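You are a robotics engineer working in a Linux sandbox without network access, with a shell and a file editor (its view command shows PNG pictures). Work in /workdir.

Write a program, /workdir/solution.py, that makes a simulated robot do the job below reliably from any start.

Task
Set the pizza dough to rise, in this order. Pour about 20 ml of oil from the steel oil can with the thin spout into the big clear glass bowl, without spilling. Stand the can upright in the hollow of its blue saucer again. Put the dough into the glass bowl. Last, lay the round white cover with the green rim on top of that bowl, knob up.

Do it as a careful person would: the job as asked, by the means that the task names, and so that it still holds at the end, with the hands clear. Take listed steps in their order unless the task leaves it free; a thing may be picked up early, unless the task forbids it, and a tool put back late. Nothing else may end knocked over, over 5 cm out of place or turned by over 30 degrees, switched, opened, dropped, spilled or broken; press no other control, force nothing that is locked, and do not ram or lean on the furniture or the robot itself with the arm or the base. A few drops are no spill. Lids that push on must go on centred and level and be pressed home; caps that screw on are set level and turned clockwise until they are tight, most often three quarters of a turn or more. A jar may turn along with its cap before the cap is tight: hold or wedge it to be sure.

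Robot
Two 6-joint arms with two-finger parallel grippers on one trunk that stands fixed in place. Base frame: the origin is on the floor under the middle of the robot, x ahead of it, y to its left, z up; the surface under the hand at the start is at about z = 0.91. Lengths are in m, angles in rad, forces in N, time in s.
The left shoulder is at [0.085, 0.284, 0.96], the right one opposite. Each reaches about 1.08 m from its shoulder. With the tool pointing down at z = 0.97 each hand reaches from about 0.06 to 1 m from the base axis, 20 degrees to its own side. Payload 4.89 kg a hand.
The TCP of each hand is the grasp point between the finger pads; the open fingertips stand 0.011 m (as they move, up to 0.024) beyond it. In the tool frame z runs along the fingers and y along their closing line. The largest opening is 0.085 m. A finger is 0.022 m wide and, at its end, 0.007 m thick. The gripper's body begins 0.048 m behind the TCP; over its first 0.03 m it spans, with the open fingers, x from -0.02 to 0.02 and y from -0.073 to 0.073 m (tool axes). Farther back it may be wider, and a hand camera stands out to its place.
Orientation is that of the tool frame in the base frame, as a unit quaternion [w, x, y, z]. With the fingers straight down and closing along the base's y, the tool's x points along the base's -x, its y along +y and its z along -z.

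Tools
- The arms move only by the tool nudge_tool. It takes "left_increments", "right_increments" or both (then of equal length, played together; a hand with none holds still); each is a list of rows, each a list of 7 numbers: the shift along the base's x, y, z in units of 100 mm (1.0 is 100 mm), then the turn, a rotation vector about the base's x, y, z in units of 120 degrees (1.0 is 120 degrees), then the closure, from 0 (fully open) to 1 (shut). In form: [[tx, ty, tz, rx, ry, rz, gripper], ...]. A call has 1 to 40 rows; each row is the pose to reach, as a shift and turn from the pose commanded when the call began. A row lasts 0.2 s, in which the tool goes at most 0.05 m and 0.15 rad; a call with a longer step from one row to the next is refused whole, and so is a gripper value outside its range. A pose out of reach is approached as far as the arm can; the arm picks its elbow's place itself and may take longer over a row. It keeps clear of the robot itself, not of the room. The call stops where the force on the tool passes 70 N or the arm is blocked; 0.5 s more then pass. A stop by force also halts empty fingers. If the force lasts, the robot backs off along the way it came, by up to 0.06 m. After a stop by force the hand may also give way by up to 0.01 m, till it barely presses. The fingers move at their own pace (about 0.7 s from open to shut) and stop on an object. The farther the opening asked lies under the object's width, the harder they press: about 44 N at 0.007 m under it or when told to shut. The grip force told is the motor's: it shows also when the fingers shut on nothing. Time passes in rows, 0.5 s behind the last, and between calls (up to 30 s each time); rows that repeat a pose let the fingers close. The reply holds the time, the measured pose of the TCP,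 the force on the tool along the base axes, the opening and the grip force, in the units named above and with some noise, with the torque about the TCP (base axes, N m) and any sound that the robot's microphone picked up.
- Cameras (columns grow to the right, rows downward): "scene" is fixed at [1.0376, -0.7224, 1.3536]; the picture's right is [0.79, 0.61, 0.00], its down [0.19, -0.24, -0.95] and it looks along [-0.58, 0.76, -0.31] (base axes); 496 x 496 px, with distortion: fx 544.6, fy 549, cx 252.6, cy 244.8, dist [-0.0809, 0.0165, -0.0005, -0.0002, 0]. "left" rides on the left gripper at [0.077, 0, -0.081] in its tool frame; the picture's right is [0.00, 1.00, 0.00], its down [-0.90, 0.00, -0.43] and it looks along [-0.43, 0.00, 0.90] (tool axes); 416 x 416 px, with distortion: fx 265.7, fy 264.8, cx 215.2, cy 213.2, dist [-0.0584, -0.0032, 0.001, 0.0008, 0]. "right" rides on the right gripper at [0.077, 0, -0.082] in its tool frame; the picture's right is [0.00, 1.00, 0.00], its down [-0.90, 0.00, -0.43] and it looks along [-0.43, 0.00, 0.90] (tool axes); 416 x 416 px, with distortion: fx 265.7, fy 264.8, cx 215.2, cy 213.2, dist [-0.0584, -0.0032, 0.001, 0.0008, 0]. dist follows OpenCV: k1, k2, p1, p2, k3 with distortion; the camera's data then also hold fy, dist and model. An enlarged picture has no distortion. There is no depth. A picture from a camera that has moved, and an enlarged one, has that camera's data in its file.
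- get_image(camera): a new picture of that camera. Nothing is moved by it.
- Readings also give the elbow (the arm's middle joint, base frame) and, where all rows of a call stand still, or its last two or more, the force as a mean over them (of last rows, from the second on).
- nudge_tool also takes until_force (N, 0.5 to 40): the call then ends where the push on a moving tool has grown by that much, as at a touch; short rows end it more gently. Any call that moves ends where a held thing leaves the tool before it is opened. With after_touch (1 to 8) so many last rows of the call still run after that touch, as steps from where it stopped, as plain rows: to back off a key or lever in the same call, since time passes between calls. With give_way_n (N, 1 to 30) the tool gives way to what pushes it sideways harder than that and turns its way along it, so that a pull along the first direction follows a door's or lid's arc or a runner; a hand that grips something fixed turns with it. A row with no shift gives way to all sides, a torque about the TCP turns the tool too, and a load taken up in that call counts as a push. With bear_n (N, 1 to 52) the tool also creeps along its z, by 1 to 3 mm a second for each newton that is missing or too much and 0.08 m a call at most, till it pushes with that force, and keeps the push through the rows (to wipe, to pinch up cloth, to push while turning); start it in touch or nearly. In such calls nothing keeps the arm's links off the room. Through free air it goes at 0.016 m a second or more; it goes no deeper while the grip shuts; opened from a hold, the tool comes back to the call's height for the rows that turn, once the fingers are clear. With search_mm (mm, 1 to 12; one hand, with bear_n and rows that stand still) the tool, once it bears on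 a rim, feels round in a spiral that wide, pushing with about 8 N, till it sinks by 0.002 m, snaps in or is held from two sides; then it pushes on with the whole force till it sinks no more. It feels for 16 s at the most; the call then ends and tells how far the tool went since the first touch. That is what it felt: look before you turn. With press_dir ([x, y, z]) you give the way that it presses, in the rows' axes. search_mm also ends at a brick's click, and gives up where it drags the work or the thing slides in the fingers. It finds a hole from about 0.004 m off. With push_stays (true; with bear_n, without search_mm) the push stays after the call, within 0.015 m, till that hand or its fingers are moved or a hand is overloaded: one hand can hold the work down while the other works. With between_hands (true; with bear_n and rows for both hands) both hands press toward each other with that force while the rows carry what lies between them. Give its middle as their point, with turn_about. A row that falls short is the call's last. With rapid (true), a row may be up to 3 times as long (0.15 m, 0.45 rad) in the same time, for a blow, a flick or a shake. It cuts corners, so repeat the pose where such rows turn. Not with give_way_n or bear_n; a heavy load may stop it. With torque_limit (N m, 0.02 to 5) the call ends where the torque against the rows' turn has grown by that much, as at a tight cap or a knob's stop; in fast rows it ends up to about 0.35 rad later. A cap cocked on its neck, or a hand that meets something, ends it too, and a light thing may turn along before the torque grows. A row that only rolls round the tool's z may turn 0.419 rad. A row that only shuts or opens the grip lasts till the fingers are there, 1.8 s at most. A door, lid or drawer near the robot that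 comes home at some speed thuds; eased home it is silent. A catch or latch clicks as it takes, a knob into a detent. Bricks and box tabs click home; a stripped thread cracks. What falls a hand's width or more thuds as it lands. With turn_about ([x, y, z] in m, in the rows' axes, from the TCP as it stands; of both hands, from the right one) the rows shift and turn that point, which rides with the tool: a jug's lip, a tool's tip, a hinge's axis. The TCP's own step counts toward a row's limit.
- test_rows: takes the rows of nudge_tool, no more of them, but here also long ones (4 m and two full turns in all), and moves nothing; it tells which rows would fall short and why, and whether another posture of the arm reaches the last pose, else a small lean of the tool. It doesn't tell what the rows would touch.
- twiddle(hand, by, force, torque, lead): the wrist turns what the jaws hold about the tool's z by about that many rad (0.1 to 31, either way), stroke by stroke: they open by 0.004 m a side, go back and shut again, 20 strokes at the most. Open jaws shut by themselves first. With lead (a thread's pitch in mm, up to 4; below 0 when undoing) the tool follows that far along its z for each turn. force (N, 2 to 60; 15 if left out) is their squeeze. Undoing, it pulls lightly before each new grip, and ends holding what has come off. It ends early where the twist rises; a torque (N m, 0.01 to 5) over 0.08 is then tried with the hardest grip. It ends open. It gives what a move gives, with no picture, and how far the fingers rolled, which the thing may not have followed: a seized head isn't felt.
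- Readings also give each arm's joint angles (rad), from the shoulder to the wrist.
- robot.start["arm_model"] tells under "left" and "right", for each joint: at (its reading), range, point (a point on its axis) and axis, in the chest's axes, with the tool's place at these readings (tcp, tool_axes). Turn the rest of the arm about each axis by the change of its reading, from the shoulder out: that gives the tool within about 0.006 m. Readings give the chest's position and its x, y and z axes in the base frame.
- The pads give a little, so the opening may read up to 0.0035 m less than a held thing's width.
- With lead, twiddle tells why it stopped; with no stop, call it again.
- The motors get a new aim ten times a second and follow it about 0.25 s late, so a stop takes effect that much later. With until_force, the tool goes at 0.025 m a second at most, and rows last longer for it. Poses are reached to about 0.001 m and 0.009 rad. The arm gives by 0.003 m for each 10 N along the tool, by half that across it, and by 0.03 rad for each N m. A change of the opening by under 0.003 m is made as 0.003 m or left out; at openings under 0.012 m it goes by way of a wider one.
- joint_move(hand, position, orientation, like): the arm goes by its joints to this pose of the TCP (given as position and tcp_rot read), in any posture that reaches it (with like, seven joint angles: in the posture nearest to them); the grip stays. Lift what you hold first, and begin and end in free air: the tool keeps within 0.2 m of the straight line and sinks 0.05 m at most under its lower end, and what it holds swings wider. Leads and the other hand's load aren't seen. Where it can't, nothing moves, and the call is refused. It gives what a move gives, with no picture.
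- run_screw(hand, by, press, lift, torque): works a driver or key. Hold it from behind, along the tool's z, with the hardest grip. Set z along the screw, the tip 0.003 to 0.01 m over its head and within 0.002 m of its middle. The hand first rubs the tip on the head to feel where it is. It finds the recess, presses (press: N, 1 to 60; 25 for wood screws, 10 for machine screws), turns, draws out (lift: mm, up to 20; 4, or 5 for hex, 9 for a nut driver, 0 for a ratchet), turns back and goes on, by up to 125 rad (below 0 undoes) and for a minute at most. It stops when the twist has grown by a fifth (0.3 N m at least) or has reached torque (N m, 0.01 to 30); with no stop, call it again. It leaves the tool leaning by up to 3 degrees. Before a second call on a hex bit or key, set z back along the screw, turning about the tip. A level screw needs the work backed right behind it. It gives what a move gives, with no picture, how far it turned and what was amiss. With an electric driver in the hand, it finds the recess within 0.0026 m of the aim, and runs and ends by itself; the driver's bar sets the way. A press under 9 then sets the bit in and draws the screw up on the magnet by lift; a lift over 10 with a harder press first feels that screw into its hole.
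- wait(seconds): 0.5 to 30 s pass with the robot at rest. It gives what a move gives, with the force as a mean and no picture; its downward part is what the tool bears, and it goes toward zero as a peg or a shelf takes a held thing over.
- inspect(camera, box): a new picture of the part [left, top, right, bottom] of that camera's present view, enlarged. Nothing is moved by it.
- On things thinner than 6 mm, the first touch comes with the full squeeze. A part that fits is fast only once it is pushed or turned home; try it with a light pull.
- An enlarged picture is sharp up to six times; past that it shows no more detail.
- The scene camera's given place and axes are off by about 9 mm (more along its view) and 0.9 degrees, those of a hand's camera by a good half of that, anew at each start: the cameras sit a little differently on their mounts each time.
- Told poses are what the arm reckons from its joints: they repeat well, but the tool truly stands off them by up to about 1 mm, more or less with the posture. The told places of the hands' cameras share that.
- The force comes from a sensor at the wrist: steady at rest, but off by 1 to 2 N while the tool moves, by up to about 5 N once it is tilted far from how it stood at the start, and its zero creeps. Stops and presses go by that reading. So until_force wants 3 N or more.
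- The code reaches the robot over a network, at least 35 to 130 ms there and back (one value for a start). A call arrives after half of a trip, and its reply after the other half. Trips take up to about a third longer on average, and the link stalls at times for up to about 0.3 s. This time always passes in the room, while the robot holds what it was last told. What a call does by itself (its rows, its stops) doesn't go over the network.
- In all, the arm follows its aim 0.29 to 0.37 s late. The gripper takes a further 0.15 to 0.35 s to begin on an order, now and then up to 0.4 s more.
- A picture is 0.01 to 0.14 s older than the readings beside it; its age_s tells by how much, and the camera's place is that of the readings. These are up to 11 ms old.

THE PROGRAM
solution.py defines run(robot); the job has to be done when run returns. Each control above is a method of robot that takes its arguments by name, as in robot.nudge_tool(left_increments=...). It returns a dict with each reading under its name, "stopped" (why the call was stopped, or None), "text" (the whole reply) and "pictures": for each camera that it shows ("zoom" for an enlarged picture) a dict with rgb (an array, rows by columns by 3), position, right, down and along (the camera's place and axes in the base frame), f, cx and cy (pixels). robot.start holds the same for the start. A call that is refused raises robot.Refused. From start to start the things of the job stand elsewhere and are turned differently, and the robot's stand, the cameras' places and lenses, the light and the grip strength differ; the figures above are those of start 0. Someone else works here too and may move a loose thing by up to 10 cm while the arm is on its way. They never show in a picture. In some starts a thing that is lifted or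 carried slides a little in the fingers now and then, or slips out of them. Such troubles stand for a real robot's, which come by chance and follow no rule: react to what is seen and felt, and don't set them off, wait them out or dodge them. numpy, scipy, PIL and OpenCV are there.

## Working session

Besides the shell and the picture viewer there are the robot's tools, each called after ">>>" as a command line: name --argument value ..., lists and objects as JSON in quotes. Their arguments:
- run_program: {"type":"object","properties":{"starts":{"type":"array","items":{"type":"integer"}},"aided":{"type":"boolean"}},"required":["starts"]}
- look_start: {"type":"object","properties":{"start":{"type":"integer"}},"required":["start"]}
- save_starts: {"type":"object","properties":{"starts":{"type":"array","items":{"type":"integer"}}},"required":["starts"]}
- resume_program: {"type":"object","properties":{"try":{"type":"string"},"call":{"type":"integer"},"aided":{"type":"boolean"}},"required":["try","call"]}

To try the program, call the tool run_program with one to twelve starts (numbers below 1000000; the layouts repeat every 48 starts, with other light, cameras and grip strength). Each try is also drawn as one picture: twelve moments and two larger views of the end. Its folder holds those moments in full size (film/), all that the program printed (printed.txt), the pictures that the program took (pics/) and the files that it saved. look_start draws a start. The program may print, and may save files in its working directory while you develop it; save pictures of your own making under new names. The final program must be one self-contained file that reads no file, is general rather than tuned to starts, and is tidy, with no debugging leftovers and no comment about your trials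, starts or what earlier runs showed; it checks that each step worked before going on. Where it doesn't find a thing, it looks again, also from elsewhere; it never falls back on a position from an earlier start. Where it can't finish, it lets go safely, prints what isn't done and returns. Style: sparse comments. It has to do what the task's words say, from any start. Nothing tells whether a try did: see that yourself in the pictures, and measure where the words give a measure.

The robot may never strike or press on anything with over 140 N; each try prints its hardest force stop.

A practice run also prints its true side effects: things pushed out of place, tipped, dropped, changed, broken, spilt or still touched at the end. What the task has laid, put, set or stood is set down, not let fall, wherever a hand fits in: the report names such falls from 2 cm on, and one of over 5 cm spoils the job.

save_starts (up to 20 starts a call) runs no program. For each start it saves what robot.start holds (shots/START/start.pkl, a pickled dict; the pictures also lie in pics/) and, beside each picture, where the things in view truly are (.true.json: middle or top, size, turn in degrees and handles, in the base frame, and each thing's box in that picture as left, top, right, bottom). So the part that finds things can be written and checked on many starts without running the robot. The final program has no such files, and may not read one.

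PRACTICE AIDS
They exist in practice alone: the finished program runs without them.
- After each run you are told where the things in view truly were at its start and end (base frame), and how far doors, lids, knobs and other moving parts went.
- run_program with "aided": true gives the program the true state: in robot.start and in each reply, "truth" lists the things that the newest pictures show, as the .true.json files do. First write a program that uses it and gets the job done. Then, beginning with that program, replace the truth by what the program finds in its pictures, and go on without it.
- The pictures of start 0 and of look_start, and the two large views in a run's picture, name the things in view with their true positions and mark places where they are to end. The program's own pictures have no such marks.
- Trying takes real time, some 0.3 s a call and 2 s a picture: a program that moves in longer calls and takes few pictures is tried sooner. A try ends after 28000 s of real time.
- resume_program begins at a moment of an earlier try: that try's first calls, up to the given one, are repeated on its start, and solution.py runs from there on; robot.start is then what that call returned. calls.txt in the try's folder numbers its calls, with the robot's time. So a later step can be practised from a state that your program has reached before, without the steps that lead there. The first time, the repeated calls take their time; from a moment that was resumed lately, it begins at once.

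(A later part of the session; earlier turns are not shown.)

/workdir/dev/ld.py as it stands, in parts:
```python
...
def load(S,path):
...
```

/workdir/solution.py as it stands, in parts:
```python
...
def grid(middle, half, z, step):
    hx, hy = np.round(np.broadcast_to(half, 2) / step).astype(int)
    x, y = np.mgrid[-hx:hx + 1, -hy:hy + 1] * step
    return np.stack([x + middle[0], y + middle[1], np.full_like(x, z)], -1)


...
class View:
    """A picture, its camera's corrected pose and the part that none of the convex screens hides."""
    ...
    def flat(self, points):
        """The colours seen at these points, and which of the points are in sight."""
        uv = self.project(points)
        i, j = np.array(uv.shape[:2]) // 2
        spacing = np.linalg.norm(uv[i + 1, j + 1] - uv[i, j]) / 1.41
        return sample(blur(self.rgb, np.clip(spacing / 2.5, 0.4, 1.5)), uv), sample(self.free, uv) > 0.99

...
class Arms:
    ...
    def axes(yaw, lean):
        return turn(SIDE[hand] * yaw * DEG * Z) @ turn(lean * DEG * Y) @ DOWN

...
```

View /workdir/dev/s44_pour.png

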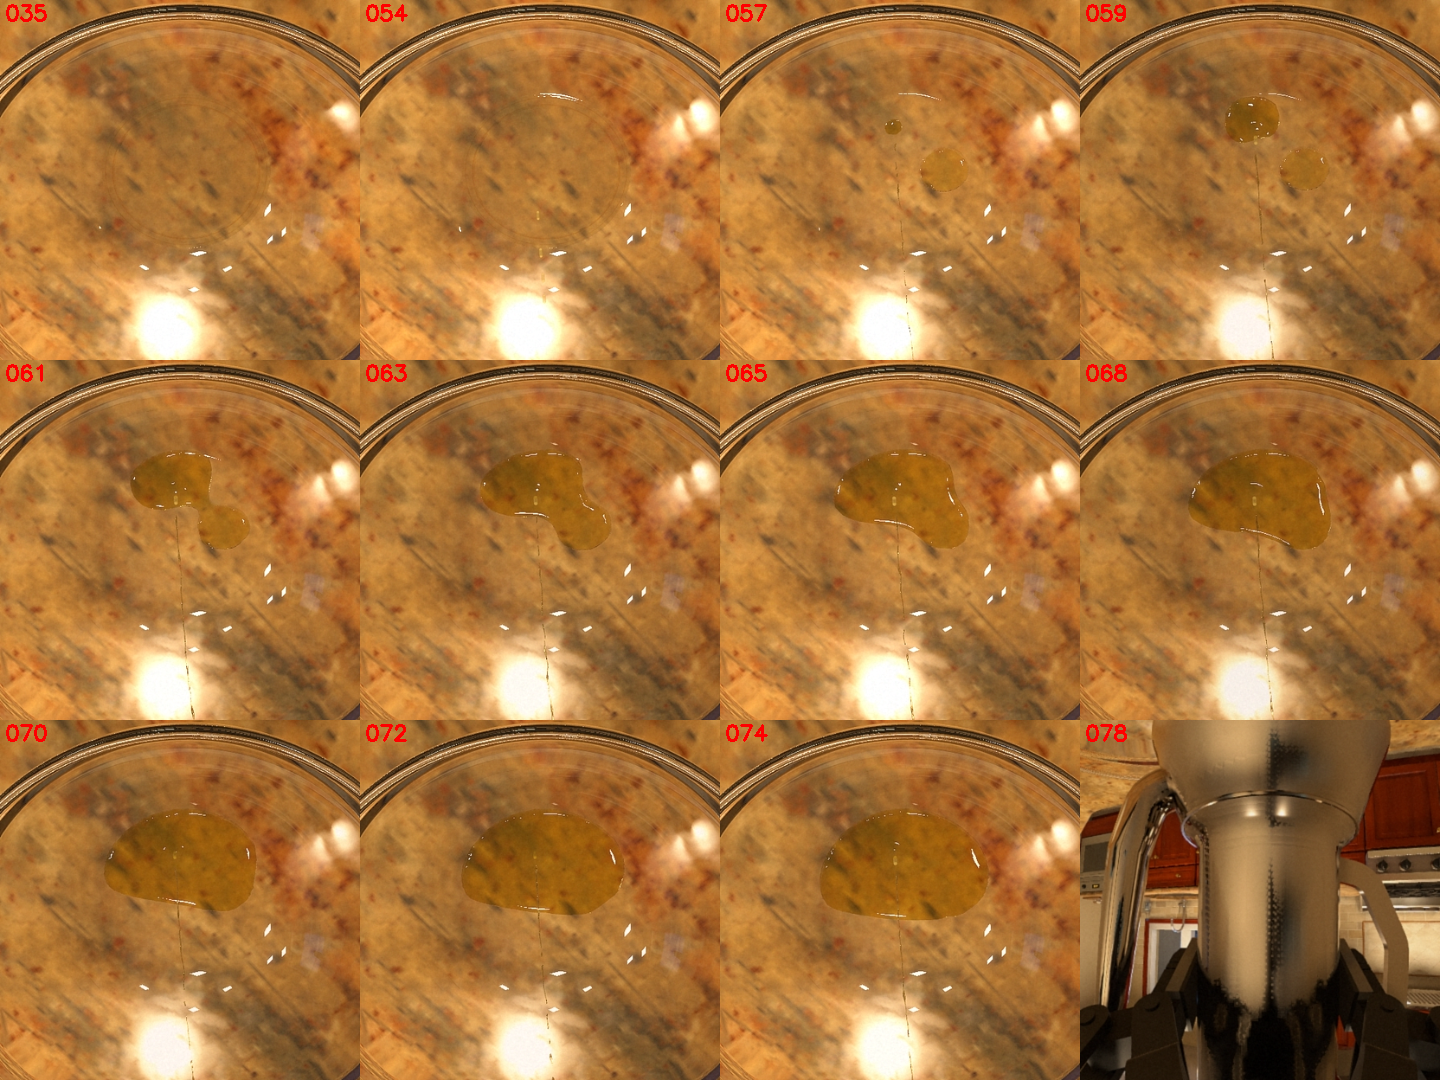

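```bash
cd /workdir && for d in 023_start34 023_start40 023_start43 024_start169; do echo "== $d"; cat runs/$d/printed.txt; done; for d in 023_start40 024_start169; do echo "== $d"; ls runs/$d/pics | grep -v json | awk '$0>="110"' | tr '\n' ' '; echo; done; sed -n 1160,1210p solution.py; sed -n 789,831p solution.py; for d in runs/023_* runs/024_*; do echo "$d: $(cat $d/printed.txt | tr '\n' '|')"; done
```

```text
== 023_start34
About 20 ml of oil are in the bowl.
Trouble with the cover: it has slid too far in the fingers
The dough is set to rise.
== 023_start40
About 19 ml of oil are in the bowl.
Trouble with the cover: it is not where it was expected
Trouble with the cover: it has slid too far in the fingers
The dough is set to rise.
== 023_start43
About 19 ml of oil are in the bowl.
Trouble with the cover: stopped in row 8 (left hand): the held thing left the tool; the commanded pose is now the measured one
Trouble with the cover: stopped in row 5 (left hand): the held thing left the tool; the commanded pose is now the measured one
Trouble in letting go: stopped in row 1 (left hand): the held thing left the tool; the commanded pose is now the measured one
The dough is set to rise.
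== 024_start169
About 19 ml of oil are in the bowl.
Trouble with the cover: it is not where it was expected
The dough is set to rise.
== 023_start40
111_right.png 120_left.png 121_right.png 130_left.png 131_right.png 132_right.png 134_left.png 139_left.png 140_right.png 143_left.png 144_right.png 146_left.png 147_right.png 150_left.png 155_left.png 163_left.png 164_right.png 167_left.png 168_right.png 171_left.png 172_right.png 174_left.png 180_left.png 183_right.png 184_zoom.png 185_left.png 188_zoom.png 189_left.png 190_zoom.png 193_left.png 194_zoom.png 198_left.png 
== 024_start169
116_left.png 117_right.png 126_left.png 127_right.png 128_left.png 130_right.png 135_left.png 136_right.png 139_left.png 140_right.png 142_left.png 143_right.png 146_right.png 151_right.png 155_left.png 156_zoom.png 157_right.png 161_zoom.png 162_right.png 163_zoom.png 166_right.png 167_zoom.png 172_right.png 
    def beside(self, bowl):
        """Where the cover waits with the whole bowl in sight."""
        best = min(bowl + circle(0.28, 0),
                   key=lambda place: (apart(place, self.can[0]) < CAN_ROOM, apart(place, self.cover_home)))
        return at(best if apart(best, ARM_BASE[self.arms.hand]) < LOW_REACH else self.cover_home, COVER_SEAT + HOVER)

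    def take_cover(self):
        arms, (foot, slant) = self.arms, self.cover
        axes, last_axes = knob_grip(arms.hand, foot, slant, self.beside(self.bowl), self.bowl, self.can[0])
        arms.opening_asked[arms.hand] = OPEN
        near = foot + 0.1 * slant[:, 2]
        arms.move([aloft(arms.hand, near, axes), (near, axes)], arms.watching(self.bowl, *WATCH_COVER), rest=2)
        seen, _, score = CoverFit([arms.look(arms.hand)]).loose(foot, slant, foot, reach=0)
        if score < 0.4 or np.linalg.norm(seen - foot) > 0.012:
            raise Failed("it is not where it was expected")
        foot = at(seen, foot[2])
        arms.move([(foot + 0.07 * slant[:, 2], axes)], step=0.015, rest=0)
        if arms.move([(foot + KNOB_GRIP_Z * slant[:, 2], axes)], step=0.005, touch=8):
            raise Failed("the fingers met something on the way to its knob")
        if not 0.03 < arms.grip(0) < 0.045:
            raise Failed("the fingers missed its knob")
        self.hold(foot, slant)
        self.home = self.cover_home, self.holding_level(foot, axes)[1]
        position, forward = arms.pose[0], max(0, 0.35 - foot[0]) * X  # away from the shoulder
        arms.move([(position + 0.01 * Z, axes), (position + HOVER * Z + forward, axes)], step=0.012)
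        self.check_hold(CoverFit)
        self.check_slide(CoverFit)
        arms.move([self.holding_level(at(self.held_pose()[0], COVER_SEAT + HOVER), axes)], step=0.025, rest=0)
        return last_axes

    def place_cover(self):
        if self.cover_home is None or self.cover[0][2] < TABLE + 0.005:
            self.cover_home = at(self.cover[0], TABLE)
        self.use_hand_near(self.cover_home)
        arms, hand_axes = self.arms, self.take_cover()
        self.bowl = self.set_down(self.bowl, BOWL, WATCH_COVER, CoverFit,
                                  lambda bowl: self.carrying(self.beside(bowl), self.home[1]), COVER_SEAT, hand_axes)
        found, score = find_round([arms.look(arms.hand)], COVER, self.bowl, z=COVER_SEAT)
        if score < 0.35 or apart(found, self.bowl) > 0.01:
            raise Failed("it doesn't lie squarely on the bowl")
        return True


def run(robot):
    job = Job(robot)
    steps = [("oil poured and can put back", "can", job.oil_bowl, ("bowl", "saucer", "dough", "cover")),
             ("dough in the bowl", "dough", job.place_dough, ("bowl", "dough")),
             ("cover on the bowl", "cover", job.place_cover, ("cover",))]
    while steps and job.attempt(*steps[0][1:]):
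        del steps[0]
    print("Not done: " + "; ".join(step[0] for step in steps) if steps else "The dough is set to rise.")
    def attempt(self, thing, step, needed):
        """Does a step. After a mishap it puts back what it holds, looks round and tries again."""
        self.thing = thing
        for count in range(10):
            try:
                if count or self.bowl is None:
                    self.survey(needed)
                return step()
            except self.troubles as trouble:
                print(f"Trouble with the {thing}: {trouble}")
                if not self.clear_hands():
                    break
        return False

    def survey(self, needed):
        arms = self.arms
        arms.use("left")
        views = [arms.look(hand) for hand in HANDS]
        for left, right in SURVEY:
            arms.move([left], right, rest=2, exact=False)
            views += [arms.look(hand) for hand in HANDS]
            if len(views) < 6:
                continue
            mounts, agreeing = calibrate(views)
            if agreeing > 200:
                arms.mounts, seen = mounts, find_things(views)
                if all(name in seen for name in needed):
                    vars(self).update(seen)
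                    return
        raise Failed("not all of these were found: " + ", ".join(needed))

    def use_hand_near(self, place):
        self.arms.use("left" if place[1] > self.bowl[1] else "right")

    def may_have_moved(self, place, seen_there):
        """A thing that was missed at this place before, and then found there after all, is merely hard to see."""
        if seen_there or (self.missed_at is not None and apart(place, self.missed_at) < 0.005):
            return False
        self.missed_at = place
        return True

    # ---- holding, carrying and letting go

runs/023_start32: About 20 ml of oil are in the bowl.|The dough is set to rise.|
runs/023_start33: About 19 ml of oil are in the bowl.|The dough is set to rise.|
runs/023_start34: About 20 ml of oil are in the bowl.|Trouble with the cover: it has slid too far in the fingers|The dough is set to rise.|
runs/023_start35: About 21 ml of oil are in the bowl.|The dough is set to rise.|
runs/023_start36: About 20 ml of oil are in the bowl.|The dough is set to rise.|
runs/023_start37: About 19 ml of oil are in the bowl.|The dough is set to rise.|
runs/023_start38: About 19 ml of oil are in the bowl.|The dough is set to rise.|
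runs/023_start39: About 19 ml of oil are in the bowl.|The dough is set to rise.|
runs/023_start40: About 19 ml of oil are in the bowl.|Trouble with the cover: it is not where it was expected|Trouble with the cover: it has slid too far in the fingers|The dough is set to rise.|
runs/023_start41: About 19 ml of oil are in the bowl.|The dough is set to rise.|
runs/023_start42: About 21 ml of oil are in the bowl.|The dough is set to rise.|
runs/023_start43: About 19 ml of oil are in the bowl.|Trouble with the cover: stopped in row 8 (left hand): the held thing left the tool; the commanded pose is now the measured one|Trouble with the cover: stopped in row 5 (left hand): the held thing left the tool; the commanded pose is now the measured one|Trouble in letting go: stopped in row 1 (left hand): the held thing left the tool; the commanded pose is now the measured one|The dough is set to rise.|
runs/024_start166: About 20 ml of oil are in the bowl.|The dough is set to rise.|
runs/024_start168: About 20 ml of oil are in the bowl.|The dough is set to rise.|
runs/024_start169: About 19 ml of oil are in the bowl.|Trouble with the cover: it is not where it was expected|The dough is set to rise.|
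runs/024_start170: About 20 ml of oil are in the bowl.|The dough is set to rise.|
runs/024_start174: About 20 ml of oil are in the bowl.|The dough is set to rise.|
runs/024_start175: About 20 ml of oil are in the bowl.|The dough is set to rise.|
runs/024_start217: About 19 ml of oil are in the bowl.|The dough is set to rise.|
runs/024_start223: About 21 ml of oil are in the bowl.|The dough is set to rise.|
runs/024_start44: About 19 ml of oil are in the bowl.|The dough is set to rise.|
runs/024_start45: About 21 ml of oil are in the bowl.|The dough is set to rise.|
runs/024_start46: About 20 ml of oil are in the bowl.|The dough is set to rise.|
runs/024_start47: About 21 ml of oil are in the bowl.|The dough is set to rise.|
```

```bash
cd /workdir && python3 -B -c "
import cv2,numpy as np,json,glob
import solution as S
def view(f):
    p=json.load(open(f[:-4]+'.json')); p['rgb']=cv2.imread(f)[...,::-1]; return S.View('left',p)
rows=[]
for d,a,b in (('023_start40','134_left','150_left'),('024_start169','130_right','146_right')):
    P=f'runs/{d}/pics/'
    v=view(P+a+'.png'); ray=v.axes@np.r_[(np.array([208,230])-v.middle)/v.focal,1]; c=v.eye+ray*(0.92-v.eye[2])/ray[2]
    pts=S.grid(c,0.25,0.92,0.0014)
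    first=max([f for f in sorted(glob.glob(P+'00*.png')) if 'scene' not in f and 'zoom' not in f],key=lambda f:view(f).flat(pts)[1].mean())
    ims=[]
    for f in (first,P+a+'.png',P+b+'.png'):
        rgb,seen=view(f).flat(pts); im=cv2.resize(np.ascontiguousarray((rgb*(seen[...,None]>0)).astype(np.uint8)[...,::-1]),(416,416))
        cv2.drawMarker(im,(208,208),(0,0,255)); cv2.putText(im,d[4:]+' '+f.split('/')[-1][:-4],(5,20),0,0.6,(0,0,255),2); ims.append(im)
    rows.append(np.hstack(ims))
cv2.imwrite('dev/cover_retry.png',np.vstack(rows))
"
```

```text
(no output)
```

View /workdir/dev/cover_retry.png

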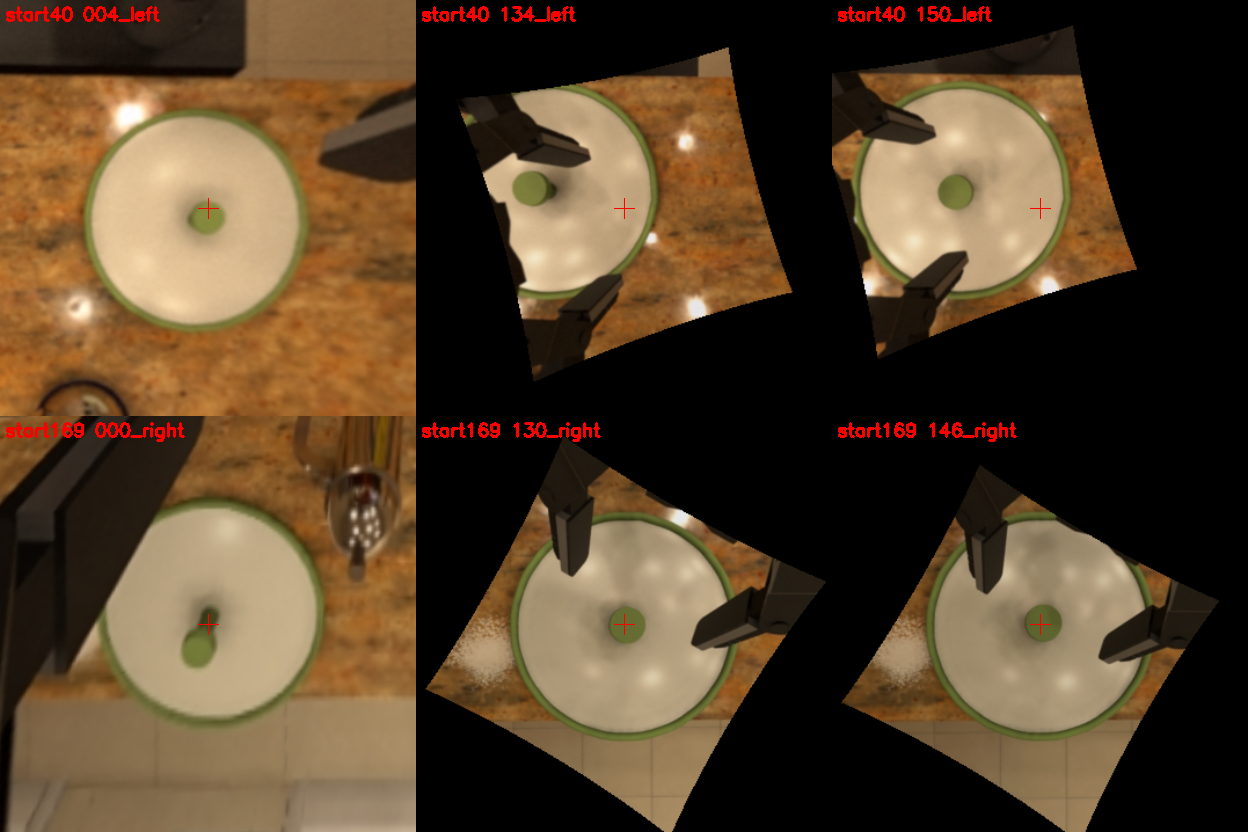

